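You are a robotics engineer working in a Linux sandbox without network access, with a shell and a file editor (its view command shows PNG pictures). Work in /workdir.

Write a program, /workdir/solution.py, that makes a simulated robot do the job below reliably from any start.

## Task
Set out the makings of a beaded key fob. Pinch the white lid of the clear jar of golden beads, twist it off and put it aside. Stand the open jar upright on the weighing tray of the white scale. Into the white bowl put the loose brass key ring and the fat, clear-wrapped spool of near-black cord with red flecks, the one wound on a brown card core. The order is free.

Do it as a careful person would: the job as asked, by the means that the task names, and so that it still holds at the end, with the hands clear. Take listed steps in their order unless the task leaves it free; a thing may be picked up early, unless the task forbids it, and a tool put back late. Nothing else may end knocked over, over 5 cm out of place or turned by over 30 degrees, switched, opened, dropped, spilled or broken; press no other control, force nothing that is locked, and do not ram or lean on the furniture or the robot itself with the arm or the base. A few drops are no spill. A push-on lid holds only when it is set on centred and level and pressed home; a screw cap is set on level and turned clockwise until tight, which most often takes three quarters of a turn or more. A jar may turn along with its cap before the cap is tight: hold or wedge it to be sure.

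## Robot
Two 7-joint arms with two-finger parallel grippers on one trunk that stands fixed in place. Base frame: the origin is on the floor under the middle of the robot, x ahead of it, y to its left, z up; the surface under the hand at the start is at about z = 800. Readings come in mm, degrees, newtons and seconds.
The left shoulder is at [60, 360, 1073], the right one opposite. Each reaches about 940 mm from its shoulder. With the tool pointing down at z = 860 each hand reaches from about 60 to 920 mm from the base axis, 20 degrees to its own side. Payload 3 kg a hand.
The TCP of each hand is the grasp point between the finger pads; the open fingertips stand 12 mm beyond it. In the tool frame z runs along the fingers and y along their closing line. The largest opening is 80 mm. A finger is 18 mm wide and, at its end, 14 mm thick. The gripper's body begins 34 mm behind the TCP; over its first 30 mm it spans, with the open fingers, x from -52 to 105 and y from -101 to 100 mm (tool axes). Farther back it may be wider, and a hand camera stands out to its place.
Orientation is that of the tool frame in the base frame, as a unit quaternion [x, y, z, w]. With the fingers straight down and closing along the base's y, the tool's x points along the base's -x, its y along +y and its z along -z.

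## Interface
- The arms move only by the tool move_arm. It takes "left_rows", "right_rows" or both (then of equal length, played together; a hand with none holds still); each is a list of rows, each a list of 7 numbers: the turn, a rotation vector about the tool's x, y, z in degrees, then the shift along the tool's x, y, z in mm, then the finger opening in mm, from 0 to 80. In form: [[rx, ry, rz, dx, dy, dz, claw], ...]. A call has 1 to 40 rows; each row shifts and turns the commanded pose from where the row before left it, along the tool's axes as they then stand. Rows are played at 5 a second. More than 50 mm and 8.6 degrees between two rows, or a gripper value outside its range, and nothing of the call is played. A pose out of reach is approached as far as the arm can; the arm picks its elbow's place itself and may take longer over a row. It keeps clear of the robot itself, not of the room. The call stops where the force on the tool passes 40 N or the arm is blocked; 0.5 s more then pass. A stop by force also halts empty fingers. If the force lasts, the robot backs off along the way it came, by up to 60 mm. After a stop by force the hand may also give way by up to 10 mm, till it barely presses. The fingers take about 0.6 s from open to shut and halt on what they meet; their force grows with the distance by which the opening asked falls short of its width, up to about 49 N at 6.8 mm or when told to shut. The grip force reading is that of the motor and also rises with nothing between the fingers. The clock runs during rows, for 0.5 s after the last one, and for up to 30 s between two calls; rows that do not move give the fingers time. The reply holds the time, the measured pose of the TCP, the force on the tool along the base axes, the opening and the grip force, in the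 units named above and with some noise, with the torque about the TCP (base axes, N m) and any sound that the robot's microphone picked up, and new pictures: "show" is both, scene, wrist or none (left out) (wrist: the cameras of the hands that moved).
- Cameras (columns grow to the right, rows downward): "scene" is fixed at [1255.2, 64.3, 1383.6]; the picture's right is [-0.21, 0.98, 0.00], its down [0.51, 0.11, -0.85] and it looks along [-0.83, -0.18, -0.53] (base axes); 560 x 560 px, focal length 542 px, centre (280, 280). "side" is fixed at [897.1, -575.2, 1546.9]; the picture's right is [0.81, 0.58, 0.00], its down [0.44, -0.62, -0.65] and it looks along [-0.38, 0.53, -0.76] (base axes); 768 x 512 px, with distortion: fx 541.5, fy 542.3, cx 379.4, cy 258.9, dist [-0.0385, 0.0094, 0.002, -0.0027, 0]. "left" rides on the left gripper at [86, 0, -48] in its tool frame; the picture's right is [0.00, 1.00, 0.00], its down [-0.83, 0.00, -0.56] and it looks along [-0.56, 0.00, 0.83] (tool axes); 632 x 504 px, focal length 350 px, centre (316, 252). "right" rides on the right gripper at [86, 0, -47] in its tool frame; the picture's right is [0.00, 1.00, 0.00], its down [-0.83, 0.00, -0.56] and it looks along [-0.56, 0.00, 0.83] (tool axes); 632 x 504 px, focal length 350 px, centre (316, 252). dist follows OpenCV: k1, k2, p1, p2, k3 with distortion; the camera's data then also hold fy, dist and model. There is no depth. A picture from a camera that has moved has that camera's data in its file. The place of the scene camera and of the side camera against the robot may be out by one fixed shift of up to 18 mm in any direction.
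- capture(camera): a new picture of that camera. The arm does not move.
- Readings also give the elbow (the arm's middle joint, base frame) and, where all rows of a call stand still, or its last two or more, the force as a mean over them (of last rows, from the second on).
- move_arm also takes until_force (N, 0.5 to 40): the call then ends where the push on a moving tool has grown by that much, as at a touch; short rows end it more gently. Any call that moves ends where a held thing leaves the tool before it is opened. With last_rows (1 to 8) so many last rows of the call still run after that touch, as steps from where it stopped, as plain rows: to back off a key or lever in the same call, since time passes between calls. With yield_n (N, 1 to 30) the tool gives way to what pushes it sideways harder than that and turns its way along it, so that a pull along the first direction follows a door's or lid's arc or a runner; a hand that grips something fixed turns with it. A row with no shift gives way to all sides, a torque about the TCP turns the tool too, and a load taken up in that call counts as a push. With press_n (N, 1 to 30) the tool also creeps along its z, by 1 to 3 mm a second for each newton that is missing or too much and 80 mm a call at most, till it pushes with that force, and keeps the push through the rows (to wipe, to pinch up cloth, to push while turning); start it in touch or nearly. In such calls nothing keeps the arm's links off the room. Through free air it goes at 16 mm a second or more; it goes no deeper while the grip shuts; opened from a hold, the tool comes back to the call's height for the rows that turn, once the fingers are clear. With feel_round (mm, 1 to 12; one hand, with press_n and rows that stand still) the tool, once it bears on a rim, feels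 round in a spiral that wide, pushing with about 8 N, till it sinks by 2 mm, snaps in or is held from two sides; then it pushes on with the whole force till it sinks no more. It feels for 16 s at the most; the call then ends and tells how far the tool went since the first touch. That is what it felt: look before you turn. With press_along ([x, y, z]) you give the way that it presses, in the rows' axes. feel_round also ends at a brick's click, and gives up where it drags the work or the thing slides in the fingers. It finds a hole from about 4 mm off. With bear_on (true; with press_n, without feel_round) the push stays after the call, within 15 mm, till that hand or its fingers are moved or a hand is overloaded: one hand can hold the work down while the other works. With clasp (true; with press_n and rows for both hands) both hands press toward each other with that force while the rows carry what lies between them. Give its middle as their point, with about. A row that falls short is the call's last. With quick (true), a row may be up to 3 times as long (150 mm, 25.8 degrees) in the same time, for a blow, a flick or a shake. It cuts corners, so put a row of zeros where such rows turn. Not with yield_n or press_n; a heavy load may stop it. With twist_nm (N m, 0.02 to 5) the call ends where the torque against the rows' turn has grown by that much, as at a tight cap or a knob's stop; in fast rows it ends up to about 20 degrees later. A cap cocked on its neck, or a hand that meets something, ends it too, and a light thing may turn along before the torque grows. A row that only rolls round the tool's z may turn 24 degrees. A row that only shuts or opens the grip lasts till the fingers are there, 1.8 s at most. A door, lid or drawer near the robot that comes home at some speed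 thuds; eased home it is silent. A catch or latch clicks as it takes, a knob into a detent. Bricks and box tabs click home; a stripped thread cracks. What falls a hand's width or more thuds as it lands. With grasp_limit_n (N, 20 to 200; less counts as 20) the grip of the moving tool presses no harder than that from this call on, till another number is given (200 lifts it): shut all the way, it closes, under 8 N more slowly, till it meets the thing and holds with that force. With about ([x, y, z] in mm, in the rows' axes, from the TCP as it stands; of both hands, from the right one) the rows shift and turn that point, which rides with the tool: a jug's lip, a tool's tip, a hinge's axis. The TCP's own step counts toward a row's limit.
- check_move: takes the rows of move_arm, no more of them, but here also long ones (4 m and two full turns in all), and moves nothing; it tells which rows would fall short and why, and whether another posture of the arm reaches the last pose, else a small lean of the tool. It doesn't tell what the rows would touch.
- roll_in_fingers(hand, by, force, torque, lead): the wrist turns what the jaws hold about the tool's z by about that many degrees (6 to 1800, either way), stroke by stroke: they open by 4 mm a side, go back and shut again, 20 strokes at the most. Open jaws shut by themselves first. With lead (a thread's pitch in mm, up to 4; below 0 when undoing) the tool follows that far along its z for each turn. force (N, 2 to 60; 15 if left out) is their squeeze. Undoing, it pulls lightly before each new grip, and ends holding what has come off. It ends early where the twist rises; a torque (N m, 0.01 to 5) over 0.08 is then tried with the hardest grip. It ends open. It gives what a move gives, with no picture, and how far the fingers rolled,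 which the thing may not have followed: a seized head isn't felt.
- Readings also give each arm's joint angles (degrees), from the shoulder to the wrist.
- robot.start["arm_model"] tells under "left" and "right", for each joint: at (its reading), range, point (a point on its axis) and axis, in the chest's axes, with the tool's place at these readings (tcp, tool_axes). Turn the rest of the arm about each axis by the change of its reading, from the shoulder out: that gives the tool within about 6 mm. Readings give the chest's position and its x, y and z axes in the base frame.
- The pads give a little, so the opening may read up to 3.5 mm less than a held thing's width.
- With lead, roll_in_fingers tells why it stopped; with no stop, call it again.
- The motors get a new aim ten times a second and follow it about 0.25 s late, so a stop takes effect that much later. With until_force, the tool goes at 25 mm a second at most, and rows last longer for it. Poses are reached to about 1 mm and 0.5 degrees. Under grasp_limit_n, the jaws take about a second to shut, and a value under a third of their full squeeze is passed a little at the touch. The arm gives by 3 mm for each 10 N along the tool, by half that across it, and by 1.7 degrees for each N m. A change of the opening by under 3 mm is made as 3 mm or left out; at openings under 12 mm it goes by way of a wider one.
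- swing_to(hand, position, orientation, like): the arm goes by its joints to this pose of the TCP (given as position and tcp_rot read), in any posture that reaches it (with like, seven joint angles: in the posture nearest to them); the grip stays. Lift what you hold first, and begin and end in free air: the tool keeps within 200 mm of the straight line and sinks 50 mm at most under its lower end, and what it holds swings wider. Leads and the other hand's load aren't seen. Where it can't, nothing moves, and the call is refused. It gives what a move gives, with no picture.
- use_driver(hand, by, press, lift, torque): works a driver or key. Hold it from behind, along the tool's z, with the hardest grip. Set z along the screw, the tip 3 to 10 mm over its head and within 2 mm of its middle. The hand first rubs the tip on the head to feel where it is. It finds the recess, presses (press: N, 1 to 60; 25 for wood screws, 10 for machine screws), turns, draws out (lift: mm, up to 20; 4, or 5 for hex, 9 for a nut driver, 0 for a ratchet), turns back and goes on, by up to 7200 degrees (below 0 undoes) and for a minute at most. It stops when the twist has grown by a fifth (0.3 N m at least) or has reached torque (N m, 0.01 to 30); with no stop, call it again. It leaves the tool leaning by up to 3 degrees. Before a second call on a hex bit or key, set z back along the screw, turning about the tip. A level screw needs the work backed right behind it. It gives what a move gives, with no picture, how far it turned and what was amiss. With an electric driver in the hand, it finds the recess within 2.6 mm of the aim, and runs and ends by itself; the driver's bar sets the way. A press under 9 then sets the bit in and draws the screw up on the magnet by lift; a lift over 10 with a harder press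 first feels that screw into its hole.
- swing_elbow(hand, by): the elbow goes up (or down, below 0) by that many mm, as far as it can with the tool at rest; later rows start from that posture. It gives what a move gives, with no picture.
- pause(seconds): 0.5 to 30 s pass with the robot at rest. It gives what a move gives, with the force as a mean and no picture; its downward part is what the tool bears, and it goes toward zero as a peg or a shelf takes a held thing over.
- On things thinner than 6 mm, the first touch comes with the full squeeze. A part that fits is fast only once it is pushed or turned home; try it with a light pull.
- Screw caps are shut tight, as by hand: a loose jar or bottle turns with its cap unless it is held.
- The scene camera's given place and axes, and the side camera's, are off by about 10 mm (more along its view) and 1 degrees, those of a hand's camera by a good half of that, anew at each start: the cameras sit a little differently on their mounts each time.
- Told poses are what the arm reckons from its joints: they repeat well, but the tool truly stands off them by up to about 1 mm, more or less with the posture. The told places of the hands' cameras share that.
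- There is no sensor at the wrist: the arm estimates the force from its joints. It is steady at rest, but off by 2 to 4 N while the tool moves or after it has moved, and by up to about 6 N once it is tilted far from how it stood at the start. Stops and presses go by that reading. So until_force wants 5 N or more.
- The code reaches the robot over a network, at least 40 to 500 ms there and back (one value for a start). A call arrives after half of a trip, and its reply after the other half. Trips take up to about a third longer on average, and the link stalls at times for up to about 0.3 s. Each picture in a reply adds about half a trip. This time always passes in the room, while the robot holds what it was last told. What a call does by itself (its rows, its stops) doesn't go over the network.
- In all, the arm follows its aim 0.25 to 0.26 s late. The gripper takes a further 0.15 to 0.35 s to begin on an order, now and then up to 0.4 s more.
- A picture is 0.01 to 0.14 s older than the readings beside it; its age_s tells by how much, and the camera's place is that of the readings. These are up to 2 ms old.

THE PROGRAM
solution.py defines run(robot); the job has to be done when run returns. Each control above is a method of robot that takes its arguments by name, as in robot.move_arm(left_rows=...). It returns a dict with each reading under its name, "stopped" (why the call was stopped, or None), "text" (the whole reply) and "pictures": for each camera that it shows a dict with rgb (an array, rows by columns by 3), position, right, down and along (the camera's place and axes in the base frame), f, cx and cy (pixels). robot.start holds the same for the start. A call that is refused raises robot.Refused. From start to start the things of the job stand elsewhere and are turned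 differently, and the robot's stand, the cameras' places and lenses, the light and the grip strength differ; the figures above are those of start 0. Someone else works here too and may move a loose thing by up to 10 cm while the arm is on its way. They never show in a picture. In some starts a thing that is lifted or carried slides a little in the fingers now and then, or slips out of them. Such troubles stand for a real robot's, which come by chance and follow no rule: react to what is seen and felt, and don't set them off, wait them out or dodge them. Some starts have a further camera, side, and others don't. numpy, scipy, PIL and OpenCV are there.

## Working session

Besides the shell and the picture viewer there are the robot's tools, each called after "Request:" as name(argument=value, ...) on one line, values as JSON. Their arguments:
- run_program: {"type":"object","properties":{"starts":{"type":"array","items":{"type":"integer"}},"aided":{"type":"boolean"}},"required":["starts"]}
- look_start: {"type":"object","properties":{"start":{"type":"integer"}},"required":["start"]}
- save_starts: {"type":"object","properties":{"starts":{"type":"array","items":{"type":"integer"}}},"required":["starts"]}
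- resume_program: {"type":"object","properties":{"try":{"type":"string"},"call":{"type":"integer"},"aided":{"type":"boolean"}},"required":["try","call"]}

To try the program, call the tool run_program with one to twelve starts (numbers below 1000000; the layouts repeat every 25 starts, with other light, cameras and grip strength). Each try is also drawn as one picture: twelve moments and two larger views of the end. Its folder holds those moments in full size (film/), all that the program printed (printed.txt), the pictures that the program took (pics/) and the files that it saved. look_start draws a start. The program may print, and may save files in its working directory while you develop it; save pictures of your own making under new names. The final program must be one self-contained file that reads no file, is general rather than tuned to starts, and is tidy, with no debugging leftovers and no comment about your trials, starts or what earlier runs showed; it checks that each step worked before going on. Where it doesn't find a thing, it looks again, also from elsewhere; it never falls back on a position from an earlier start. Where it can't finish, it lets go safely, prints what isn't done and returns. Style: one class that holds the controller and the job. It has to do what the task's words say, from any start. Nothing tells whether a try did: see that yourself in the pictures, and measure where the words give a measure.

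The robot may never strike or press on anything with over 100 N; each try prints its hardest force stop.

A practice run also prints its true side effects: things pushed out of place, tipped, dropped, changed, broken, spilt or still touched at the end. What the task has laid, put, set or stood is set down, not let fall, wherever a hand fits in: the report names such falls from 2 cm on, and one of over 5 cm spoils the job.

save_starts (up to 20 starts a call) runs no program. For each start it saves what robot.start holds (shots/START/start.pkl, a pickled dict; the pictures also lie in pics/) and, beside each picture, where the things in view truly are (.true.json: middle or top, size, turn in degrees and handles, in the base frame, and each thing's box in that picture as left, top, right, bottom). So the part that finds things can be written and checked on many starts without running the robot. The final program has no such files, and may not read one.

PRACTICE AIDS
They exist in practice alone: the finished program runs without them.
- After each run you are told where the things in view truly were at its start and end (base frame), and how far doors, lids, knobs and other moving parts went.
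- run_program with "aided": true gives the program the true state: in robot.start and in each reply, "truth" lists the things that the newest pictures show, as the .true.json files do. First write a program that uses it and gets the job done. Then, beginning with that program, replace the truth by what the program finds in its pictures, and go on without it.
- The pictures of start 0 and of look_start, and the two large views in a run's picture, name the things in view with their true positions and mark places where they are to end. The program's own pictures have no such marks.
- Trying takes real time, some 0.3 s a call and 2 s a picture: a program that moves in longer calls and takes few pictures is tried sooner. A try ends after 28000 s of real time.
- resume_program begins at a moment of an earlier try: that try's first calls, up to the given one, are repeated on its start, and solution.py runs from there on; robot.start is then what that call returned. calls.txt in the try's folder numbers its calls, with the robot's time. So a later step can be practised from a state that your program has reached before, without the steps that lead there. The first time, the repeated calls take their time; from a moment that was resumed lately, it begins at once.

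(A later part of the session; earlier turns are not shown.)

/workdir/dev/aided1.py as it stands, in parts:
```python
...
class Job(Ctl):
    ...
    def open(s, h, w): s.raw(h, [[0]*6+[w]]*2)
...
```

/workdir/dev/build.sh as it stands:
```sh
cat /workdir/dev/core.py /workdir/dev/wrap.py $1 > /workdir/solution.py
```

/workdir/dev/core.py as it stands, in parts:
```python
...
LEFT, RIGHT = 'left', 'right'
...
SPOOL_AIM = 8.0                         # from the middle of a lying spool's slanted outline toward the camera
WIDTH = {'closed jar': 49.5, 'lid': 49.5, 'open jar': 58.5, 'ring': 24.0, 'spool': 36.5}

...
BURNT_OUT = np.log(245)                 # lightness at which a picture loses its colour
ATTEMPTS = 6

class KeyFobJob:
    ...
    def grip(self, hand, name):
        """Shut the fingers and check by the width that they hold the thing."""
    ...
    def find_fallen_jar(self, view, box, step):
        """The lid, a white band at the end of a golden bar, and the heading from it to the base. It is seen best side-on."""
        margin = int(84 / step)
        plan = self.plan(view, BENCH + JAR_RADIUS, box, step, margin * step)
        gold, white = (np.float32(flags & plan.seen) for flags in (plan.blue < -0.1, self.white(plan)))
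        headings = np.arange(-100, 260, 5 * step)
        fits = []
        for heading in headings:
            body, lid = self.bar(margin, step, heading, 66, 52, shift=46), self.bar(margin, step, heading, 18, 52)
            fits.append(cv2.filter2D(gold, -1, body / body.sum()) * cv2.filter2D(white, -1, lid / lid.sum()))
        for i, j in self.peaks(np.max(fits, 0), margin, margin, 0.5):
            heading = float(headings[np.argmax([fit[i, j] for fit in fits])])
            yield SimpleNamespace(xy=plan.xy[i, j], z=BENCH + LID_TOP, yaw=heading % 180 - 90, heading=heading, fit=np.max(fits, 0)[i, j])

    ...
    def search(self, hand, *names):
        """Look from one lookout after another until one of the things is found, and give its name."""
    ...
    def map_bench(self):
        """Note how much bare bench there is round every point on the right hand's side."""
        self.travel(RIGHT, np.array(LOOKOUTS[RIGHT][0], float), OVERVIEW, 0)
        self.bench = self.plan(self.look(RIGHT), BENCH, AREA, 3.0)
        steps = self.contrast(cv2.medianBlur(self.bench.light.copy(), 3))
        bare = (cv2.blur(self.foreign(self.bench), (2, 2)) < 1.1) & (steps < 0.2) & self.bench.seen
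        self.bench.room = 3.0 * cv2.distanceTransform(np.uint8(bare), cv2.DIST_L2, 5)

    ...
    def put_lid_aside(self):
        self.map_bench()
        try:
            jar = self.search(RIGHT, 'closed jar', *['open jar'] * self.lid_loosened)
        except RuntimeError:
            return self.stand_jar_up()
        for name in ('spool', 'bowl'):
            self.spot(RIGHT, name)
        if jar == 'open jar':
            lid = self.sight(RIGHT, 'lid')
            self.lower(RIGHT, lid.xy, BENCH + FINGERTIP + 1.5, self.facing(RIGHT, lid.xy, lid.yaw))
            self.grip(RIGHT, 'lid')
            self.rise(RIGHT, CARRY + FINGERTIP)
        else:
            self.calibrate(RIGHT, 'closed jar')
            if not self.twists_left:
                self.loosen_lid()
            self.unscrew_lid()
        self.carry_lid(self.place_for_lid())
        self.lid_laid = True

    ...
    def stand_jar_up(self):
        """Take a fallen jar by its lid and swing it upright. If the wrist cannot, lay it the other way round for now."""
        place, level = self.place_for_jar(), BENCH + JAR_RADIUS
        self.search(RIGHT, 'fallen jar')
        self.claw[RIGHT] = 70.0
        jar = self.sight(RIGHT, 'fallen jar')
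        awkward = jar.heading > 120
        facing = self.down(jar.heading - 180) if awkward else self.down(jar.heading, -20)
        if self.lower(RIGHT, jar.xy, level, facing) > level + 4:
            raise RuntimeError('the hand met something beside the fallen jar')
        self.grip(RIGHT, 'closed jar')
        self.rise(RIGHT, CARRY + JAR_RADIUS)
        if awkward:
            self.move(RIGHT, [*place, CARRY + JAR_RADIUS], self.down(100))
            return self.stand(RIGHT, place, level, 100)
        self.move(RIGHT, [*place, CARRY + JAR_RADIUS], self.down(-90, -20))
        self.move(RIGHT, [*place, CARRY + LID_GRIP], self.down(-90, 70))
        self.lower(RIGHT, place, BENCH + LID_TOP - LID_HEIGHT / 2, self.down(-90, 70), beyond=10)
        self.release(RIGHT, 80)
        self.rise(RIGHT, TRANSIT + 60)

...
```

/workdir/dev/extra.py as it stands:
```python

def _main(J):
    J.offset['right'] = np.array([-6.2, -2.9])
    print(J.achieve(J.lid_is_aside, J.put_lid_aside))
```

Request:
resume_program(try="028_start102", call=19, aided=true)

```text
start 102: the program crashed; ended at 67 s after 20 calls; force stops 0; side effects: bead jar tipped; picture: runs/030_start102/film.png
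truly, at the start (base frame, mm): bead jar middle [636.0, -361.0, 846.0], turned 100.0 degrees; wrapped red and teal spool middle [761.0, -331.0, 818.0], turned -90.0 degrees; bead bowl top [655.0, 18.0, 807.0], turned 176.0 degrees; brass key ring middle [643.0, -92.0, 802.0], turned -29.0 degrees; bench scale pan top [728.0, 190.0, 818.0], turned -90.0 degrees; bead jar lid middle [636.0, -361.0, 889.0], turned 100.0 degrees; bench scale tare button middle [624.0, 135.0, 819.0], slid to -0.0 (shut 0.0, open 2.0); bench scale middle [710.0, 190.0, 809.0], turned -90.0 degrees; bead bowl middle [655.0, 18.0, 823.0], turned 176.0 degrees
truly, at the end (base frame, mm): bead jar middle [732.0, -273.0, 830.0], turned 111.0 degrees; wrapped red and teal spool middle [761.0, -331.0, 818.0], turned -90.0 degrees; bead bowl top [655.0, 18.0, 807.0], turned 176.0 degrees; brass key ring middle [643.0, -92.0, 802.0], turned -29.0 degrees; bench scale pan top [728.0, 190.0, 818.0], turned -90.0 degrees; bead jar lid middle [771.0, -258.0, 830.0], turned 111.0 degrees; navy twin pack middle [912.0, -260.0, 814.0], turned -93.0 degrees; slate twin pack middle [920.0, -213.0, 814.0], turned -110.0 degrees; wrapped purple cone middle [938.0, -134.0, 815.0], turned -100.0 degrees; jade blue cord spool middle [953.0, -141.0, 922.0], turned -90.0 degrees; whale-fall blue cord spool middle [953.0, -111.0, 922.0], turned -90.0 degrees; wrapped slate spool middle [1010.0, -261.0, 814.0], turned -86.0 degrees; purple twin pack middle [952.0, -98.0, 814.0], turned -110.0 degrees; kraft sample tray middle [970.0, -120.0, 944.0], turned -90.0 degrees; prussian blue cord spool middle [953.0, -82.0, 922.0], turned -90.0 degrees; wrapped dusky rose spool middle [899.0, -42.0, 815.0], turned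 -17.0 degrees
truly, parts that move: bench scale tare button slides from 0 (shut) to 2 (open) mm: -0 at the start, -0 to -0 on the way, -0 at the end; mailing box lid turns from 0 (shut) to 115 (open) degrees: -0 at the start, -0 to -0 on the way, -0 at the end
Traceback (most recent call last):
  File "solution.py", line 538, in put_lid_aside
    jar = self.search(RIGHT, 'closed jar', *['open jar'] * self.lid_loosened)
  File "solution.py", line 479, in search
    raise RuntimeError(f'the {names[0]} is not to be seen')
RuntimeError: the closed jar is not to be seen

During handling of the above exception, another exception occurred:

Traceback (most recent call last):
  File "solution.py", line 864, in run
    globals().get('_main', KeyFobJob.run)(job)
    ~~~~~~~~~~~~~~~~~~~~~~~~~~~~~~~~~~~~~^^^^^
  File "solution.py", line 868, in _main
    print(J.achieve(J.lid_is_aside, J.put_lid_aside))
          ~~~~~~~~~^^^^^^^^^^^^^^^^^^^^^^^^^^^^^^^^^
  File "solution.py", line 802, in achieve
    action()
    ~~~~~~^^
  File "solution.py", line 540, in put_lid_aside
    return self.stand_jar_up()
           ~~~~~~~~~~~~~~~~~^^
  File "solution.py", line 594, in stand_jar_up
    self.rise(RIGHT, CARRY + JAR_RADIUS)
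    ~~~~~~~~~^^^^^^^^^^^^^^^^^^^^^^^^^^^
  File "solution.py", line 119, in rise
    self.move(hand, [*position[:2], max(z, position[2])], facing)
    ~~~~~~~~~^^^^^^^^^^^^^^^^^^^^^^^^^^^^^^^^^^^^^^^^^^^^^^^^^^^^
  File "solution.py", line 111, in move
    if self.play(hand, self.rows_through(hand, [(*stop, step) for stop in (*via, (goal, facing))])):
       ~~~~~~~~~^^^^^^^^^^^^^^^^^^^^^^^^^^^^^^^^^^^^^^^^^^^^^^^^^^^^^^^^^^^^^^^^^^^^^^^^^^^^^^^^^^^
  File "solution.py", line 84, in play
    self.seen[load.name].xy = self.pose(hand)[0][:2]
    ~~~~~~~~~^^^^^^^^^^^
KeyError: 'closed jar'
```

```bash
cd /workdir; tail -22 runs/030_start102/log.txt | cut -c1-200; ls runs/030_start102/
```

```text
#6 look r
      spot ['right', 'closed jar'] -> None 
#7 42.2 r search.travel.move 6 [648.9, -231.3, 1130.3] [0, 0, 0] F [-0.4, -0.9, 0.8] o 80.0 0.0 
#8 look r
      spot ['right', 'closed jar'] -> None 
#9 44.4 r search.travel.move 5 [649.1, -29.1, 1130.2] [0, 0, 0] F [-1.1, -0.8, 2.4] o 80.0 0.1 
#10 look r
      spot ['right', 'closed jar'] -> None 
#11 47.4 r search.travel.move 6 [431.4, -129.3, 1130.5] [0, 0, 0] F [-0.5, -0.7, 1.9] o 80.0 0.1 
#12 look r
      spot ['right', 'closed jar'] -> None 
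      free_place [] -> [ 627. -146.] 
#13 49.8 r search.travel.move 3 [518.7, -229.9, 1130.6] [0, 0, 0] F [-1.5, -2.2, 0.8] o 80.0 0.0 
#14 look r
      spot ['right', 'fallen jar'] -> {'xy': [780.0, -256.0], 'z': 896.0, 'yaw': -70.0, 'heading': 200.0, 'fit': 0.8299999833106995} 
#15 54.0 r sight.travel.move 9 [780.1, -257.0, 955.5] [0, 0, -70] F [0.5, -1.5, 1.6] o 69.9 0.1 
#16 look r
      spot ['right', 'fallen jar'] -> {'xy': [771.0, -260.0], 'z': 896.0, 'yaw': -70.0, 'heading': 200.0, 'fit': 0.8399999737739563} 
#17 58.0 r stand_jar_up.lower.move 12 [771.0, -260.6, 955.1] [0, 0, 20] F [-0.8, -1.0, 1.5] o 69.9 0.1 
#18 64.1 r put_lid_aside.stand_jar_up.lower 27 [771.3, -259.7, 830.3] [0, 0, 20] F [0.4, -0.8, 0.0] o 69.9 0.0 
#19 66.0 r stand_jar_up.grip.fingers 2 [771.3, -259.8, 830.5] [0, 0, 20] F [0.4, -0.6, 0.2] o 49.4 38.8 
#20 67.3 r stand_jar_up.rise.move 3 [770.8, -260.1, 887.0] [0, 0, 20] F [-0.7, -0.9, 0.1] o 0.0 27.0 stopped in row 3 (right hand): the held thing left the tool; the commanded pose is now the
calls.txt
film
film.png
log.txt
pics
printed.txt
solution.py
view_002.pkl
view_004.pkl
view_006.pkl
view_008.pkl
view_010.pkl
view_012.pkl
view_014.pkl
view_016.pkl
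```

View /workdir/runs/030_start102/film.png

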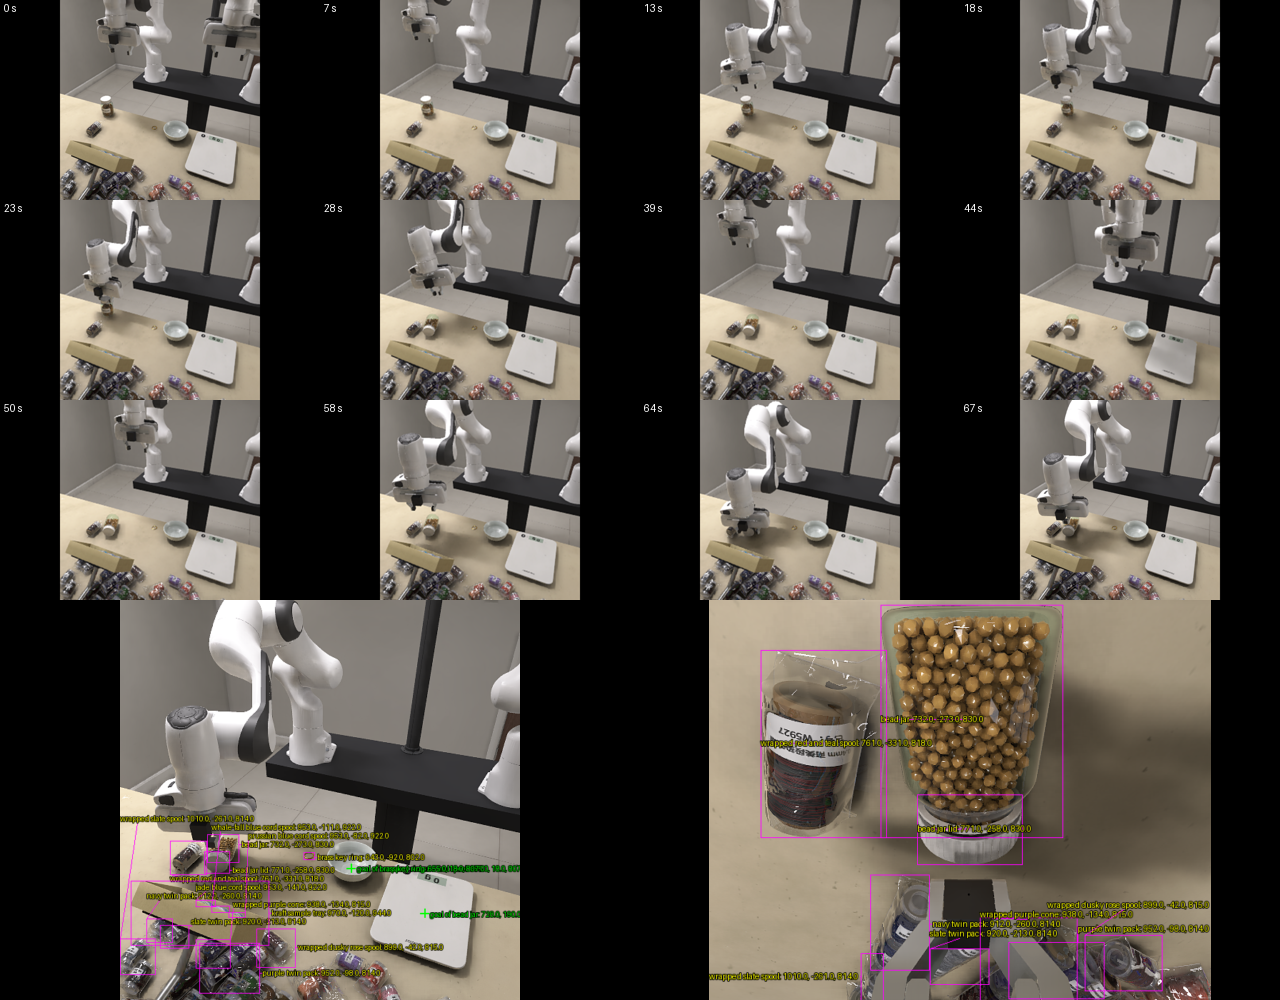

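```bash
cd /workdir/dev; python3 - <<'E'
s=open('core.py').read()
def rep(a,b):
    global s
    assert s.count(a)==1,(s.count(a),a)
    s=s.replace(a,b)
rep("WIDTH = {'closed jar': 49.5,","WIDTH = {'closed jar': 49.5, 'fallen jar': 49.5,")
rep('''fallen jar')
        self.grip(RIGHT, 'closed jar')''','''fallen jar')
        self.grip(RIGHT, 'fallen jar')''')
open('core.py','w').write(s)
E
sh build.sh /workdir/dev/extra.py
```

```text
(no output)
```

Request:
resume_program(try="028_start102", call=19, aided=true)

```text
start 102: the program ran to its end; ended at 262 s after 110 calls; force stops 0; side effects: none; picture: runs/031_start102/film.png
truly, at the start (base frame, mm): bead jar middle [636.0, -361.0, 846.0], turned 100.0 degrees; wrapped red and teal spool middle [761.0, -331.0, 818.0], turned -90.0 degrees; bead bowl top [655.0, 18.0, 807.0], turned 176.0 degrees; brass key ring middle [643.0, -92.0, 802.0], turned -29.0 degrees; bench scale pan top [728.0, 190.0, 818.0], turned -90.0 degrees; bead jar lid middle [636.0, -361.0, 889.0], turned 100.0 degrees; bench scale tare button middle [624.0, 135.0, 819.0], slid to -0.0 (shut 0.0, open 2.0); bench scale middle [710.0, 190.0, 809.0], turned -90.0 degrees; bead bowl middle [655.0, 18.0, 823.0], turned 176.0 degrees
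truly, at the end (base frame, mm): bead jar middle [630.0, -150.0, 846.0], turned 45.0 degrees; wrapped red and teal spool middle [761.0, -331.0, 818.0], turned -90.0 degrees; bead bowl top [655.0, 18.0, 807.0], turned 176.0 degrees; brass key ring middle [643.0, -92.0, 802.0], turned -29.0 degrees; bench scale pan top [728.0, 190.0, 818.0], turned -90.0 degrees; bead jar lid middle [666.0, -410.0, 807.0], turned -79.0 degrees; order card middle [670.0, 620.0, 800.0], turned -94.0 degrees
truly, parts that move: bench scale tare button slides from 0 (shut) to 2 (open) mm: -0 at the start, -0 to -0 on the way, -0 at the end
Trouble: the fallen jar slipped out of the fingers.
True
```

```bash
cd /workdir; grep -v "look r\|search.travel\|closed jar'. -> None" runs/031_start102/log.txt | cut -c1-165 | head -60
```

```text
#1 33.1 r map_bench.travel.move 6 [520.4, -230.6, 1130.8] [0, 0, 0] F [-0.5, -0.9, 1.3] o 80.0 0.0 
      free_place [] -> [ 627. -146.] 
      spot ['right', 'fallen jar'] -> {'xy': [780.0, -256.0], 'z': 896.0, 'yaw': -70.0, 'heading': 200.0, 'fit': 0.8199999928474426} 
#15 53.9 r sight.travel.move 9 [780.4, -256.4, 955.0] [0, 0, -70] F [0.7, -0.9, 1.9] o 69.9 0.1 
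      spot ['right', 'fallen jar'] -> {'xy': [771.0, -260.0], 'z': 896.0, 'yaw': -70.0, 'heading': 200.0, 'fit': 0.8299999833106995} 
#17 57.8 r stand_jar_up.lower.move 12 [771.4, -259.5, 955.1] [0, 0, 20] F [0.3, -0.2, 2.8] o 69.9 0.0 
#18 63.9 r put_lid_aside.stand_jar_up.lower 27 [771.1, -259.4, 829.4] [0, 0, 20] F [0.3, -0.5, 0.2] o 69.9 0.0 
#19 65.9 r stand_jar_up.grip.fingers 2 [771.1, -259.4, 829.5] [0, 0, 20] F [0.2, -0.6, 0.2] o 49.4 38.7 
#20 67.3 r stand_jar_up.rise.move 3 [770.9, -259.6, 888.3] [0, 0, 20] F [-0.9, -1.2, 0.4] o 18.5 0.1 stopped in row 3 (right hand): the held thing left the tool; the
PRINT Trouble: the fallen jar slipped out of the fingers.
#21 68.4 l clear_hands.release.fingers 2 [440.3, 460.5, 1129.5] [0, 0, 0] F [-0.3, 0.8, -0.5] o 80.0 0.0 
#22 69.9 r clear_hands.release.fingers 2 [770.9, -259.5, 887.9] [0, 0, 20] F [-0.4, -0.9, 0.9] o 19.9 0.1 
#23 71.1 r clear_hands.rise.move 2 [770.7, -259.2, 960.0] [0, 0, 20] F [-0.4, -0.8, 1.8] o 19.9 0.0 
#24 73.8 r park.travel.move 10 [439.8, -480.7, 1129.5] [0, 0, 0] F [-0.5, -1.8, -0.2] o 79.8 0.0 
#25 75.6 r map_bench.travel.move 6 [519.6, -228.9, 1130.3] [0, 0, 0] F [-0.2, -2.6, -0.2] o 79.8 0.1 
      free_place [] -> [ 627. -146.] 
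      spot ['right', 'fallen jar'] -> {'xy': [782.0, -254.0], 'z': 896.0, 'yaw': -70.0, 'heading': 200.0, 'fit': 0.8899999856948853} 
#40 97.7 r sight.travel.move 9 [782.7, -254.2, 955.6] [0, 0, -70] F [0.0, -0.3, 1.7] o 69.7 0.0 
      spot ['right', 'fallen jar'] -> {'xy': [775.0, -258.0], 'z': 896.0, 'yaw': -70.0, 'heading': 200.0, 'fit': 0.8299999833106995} 
#42 101.7 r stand_jar_up.lower.move 12 [774.7, -257.7, 955.7] [0, 0, 20] F [2.0, -1.5, 0.5] o 69.7 0.0 
#43 107.8 r put_lid_aside.stand_jar_up.lower 27 [774.5, -257.7, 829.7] [0, 0, 20] F [0.1, -0.5, 1.2] o 69.7 0.0 
#44 109.7 r stand_jar_up.grip.fingers 2 [774.5, -257.8, 830.1] [0, 0, 20] F [1.0, -1.6, 0.4] o 49.6 38.8 
#45 111.0 r stand_jar_up.rise.move 3 [774.6, -257.9, 888.1] [0, 0, 20] F [-0.7, -2.1, -0.4] o 49.6 39.3 
#46 114.6 r put_lid_aside.stand_jar_up.move 14 [627.5, -146.6, 888.8] [0, 0, 99] F [0.9, -0.7, 0.3] o 49.6 39.1 
#47 119.7 r stand_jar_up.stand.lower 27 [627.1, -145.8, 829.9] [0, 0, 101] F [-0.7, -0.5, 1.9] o 49.6 39.2 stopped in row 22 (right hand): the force on the tool chan
#48 121.1 r stand.release.fingers 2 [627.1, -145.7, 829.9] [0, 0, 101] F [-0.6, -0.9, 1.4] o 71.6 0.1 
#49 122.2 r stand.rise.move 2 [627.2, -146.2, 889.9] [0, 0, 101] F [-0.7, -2.4, -0.8] o 71.6 0.0 
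#50 125.7 r map_bench.travel.move 14 [519.3, -229.4, 1130.1] [0, 0, 0] F [-0.4, -1.6, 0.1] o 71.6 0.0 
      free_place [] -> [693. -65.] 
      spot ['right', 'fallen jar'] -> {'xy': [628.0, -150.0], 'z': 896.0, 'yaw': 10.0, 'heading': -80.0, 'fit': 0.8799999952316284} 
#64 144.9 r sight.travel.move 5 [628.0, -152.0, 955.2] [0, 0, 10] F [0.9, -1.2, 1.8] o 71.6 0.0 
      spot ['right', 'fallen jar'] -> {'xy': [630.0, -145.0], 'z': 896.0, 'yaw': 10.0, 'heading': -80.0, 'fit': 0.8199999928474426} 
#66 149.8 r stand_jar_up.lower.move 12 [630.1, -144.3, 954.8] [0, -20, -80] F [0.7, -0.7, 1.8] o 71.6 0.1 
#67 155.8 r put_lid_aside.stand_jar_up.lower 27 [630.8, -145.6, 829.7] [0, -20, -80] F [-0.1, -1.1, 1.0] o 71.6 0.0 
#68 157.8 r stand_jar_up.grip.fingers 2 [630.8, -145.7, 829.4] [0, -20, -80] F [-0.4, -1.4, 1.0] o 49.8 39.0 
#69 159.8 r stand_jar_up.rise.move 3 [630.1, -145.2, 889.0] [0, -20, -80] F [-0.5, -1.3, -0.3] o 49.8 39.2 
#70 161.5 r put_lid_aside.stand_jar_up.move 5 [693.2, -65.2, 887.6] [0, -20, -90] F [0.4, -0.2, 1.4] o 49.8 39.3 
#71 165.4 r put_lid_aside.stand_jar_up.move 16 [693.5, -64.9, 951.0] [0, 70, -90] F [0.9, -3.1, -0.4] o 49.8 38.7 
#72 170.1 r put_lid_aside.stand_jar_up.lower 27 [693.1, -65.3, 889.4] [0, 70, -89] F [1.5, -2.9, 1.0] o 49.8 38.9 stopped in row 20 (right hand): the force on the to
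#73 171.7 r stand_jar_up.release.fingers 2 [693.1, -65.3, 889.4] [0, 70, -89] F [1.7, -3.0, 0.3] o 79.8 0.1 
#74 173.0 r stand_jar_up.rise.move 3 [692.9, -65.6, 989.4] [-1, 70, -90] F [1.3, -2.8, -1.1] o 79.8 0.1 
#75 176.5 r map_bench.travel.move 14 [519.7, -229.4, 1129.0] [0, 0, 0] F [-0.5, -1.5, 0.5] o 79.8 0.1 
      spot ['right', 'closed jar'] -> {'xy': [687.52, -74.01], 'z': 896.0, 'yaw': 0.0} 
      spot ['right', 'spool'] -> {'xy': [762.12, -336.61], 'z': 868.0, 'yaw': -10.0, 'upright': False, 'merit': 2.02} 
      spot ['right', 'bowl'] -> {'xy': [654.01, 7.78], 'z': 846.0, 'yaw': 0.0} 
      free_place [] -> [ 627. -149.] 
#77 179.3 r sight.travel.move 7 [686.0, -73.2, 956.4] [0, 0, 0] F [-0.5, -1.2, 0.9] o 79.8 0.1 
      spot ['right', 'closed jar'] -> {'xy': [688.75, -67.22], 'z': 896.0, 'yaw': 0.0} 
#79 180.5 r pinch_lid.lower.move 1 [688.8, -67.4, 955.6] [0, 0, 0] F [0.0, -2.4, 0.0] o 79.8 0.1 
#80 184.2 r loosen_lid.pinch_lid.lower 15 [689.4, -66.5, 892.9] [0, 0, 0] F [-1.7, -2.0, 0.7] o 79.8 0.1 
#81 186.2 r pinch_lid.grip.fingers 2 [689.5, -66.5, 893.1] [0, 0, 0] F [-1.7, -1.6, 0.9] o 49.8 38.5 
#82 187.4 r loosen_lid.rise.move 3 [689.3, -67.9, 949.7] [0, 0, 0] F [-1.3, -1.4, -1.7] o 49.8 39.3 
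#83 189.1 r put_lid_aside.loosen_lid.move 5 [627.0, -148.1, 950.3] [0, 0, 0] F [-0.3, -1.7, -0.4] o 49.8 38.6 
#84 191.6 r put_lid_aside.loosen_lid.move 9 [627.1, -192.4, 972.3] [36, -19, 24] F [0.9, -2.9, 0.0] o 50.0 39.4 
#85 195.3 l put_lid_aside.loosen_lid.move 15 [627.4, -95.2, 964.8] [0, -50, -90] F [1.8, 1.2, -1.8] o 80.0 0.0 
#86 197.3 l put_lid_aside.loosen_lid.move 7 [626.9, -148.1, 919.8] [0, -50, -90] F [1.4, 1.6, -1.0] o 80.0 0.0 
#87 199.3 l loosen_lid.grip.fingers 2 [626.9, -148.2, 919.4] [0, -50, -90] F [1.6, 1.5, -1.2] o 57.5 39.3 
#88 204.0 r achieve.put_lid_aside.loosen_lid 20 [626.9, -193.8, 973.1] [-36, -19, 156] F [0.5, -2.7, 0.9] o 50.0 39.2 
#89 205.4 l loosen_lid.release.fingers 2 [626.9, -148.5, 919.3] [0, -50, -90] F [2.5, 0.8, -1.3] o 80.0 0.1 
#90 207.5 l put_lid_aside.loosen_lid.move 3 [626.7, -65.0, 990.6] [0, -50, -90] F [0.9, 1.1, -0.8] o 80.0 0.1 
```

```bash
cd /workdir/dev; python3 - <<'E'
s=open('core.py').read()
def rep(a,b):
    global s
    assert s.count(a)==1,(s.count(a),a)
    s=s.replace(a,b)
rep(", heading=heading, fit=np.max(fits, 0)[i, j])",", heading=heading)")
rep("ATTEMPTS = 6","ATTEMPTS = 8")
rep('''        self.map_bench()
        try:
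            jar = self.search(RIGHT, 'closed jar', *['open jar'] * self.lid_loosened)
''','''        self.map_bench()
        jars = ('closed jar', 'open jar') if self.lid_loosened else ('closed jar',)
        try:
            jar = self.search(RIGHT, *jars)
''')
open('core.py','w').write(s)
E
sh build.sh
```

```text
(no output)
```

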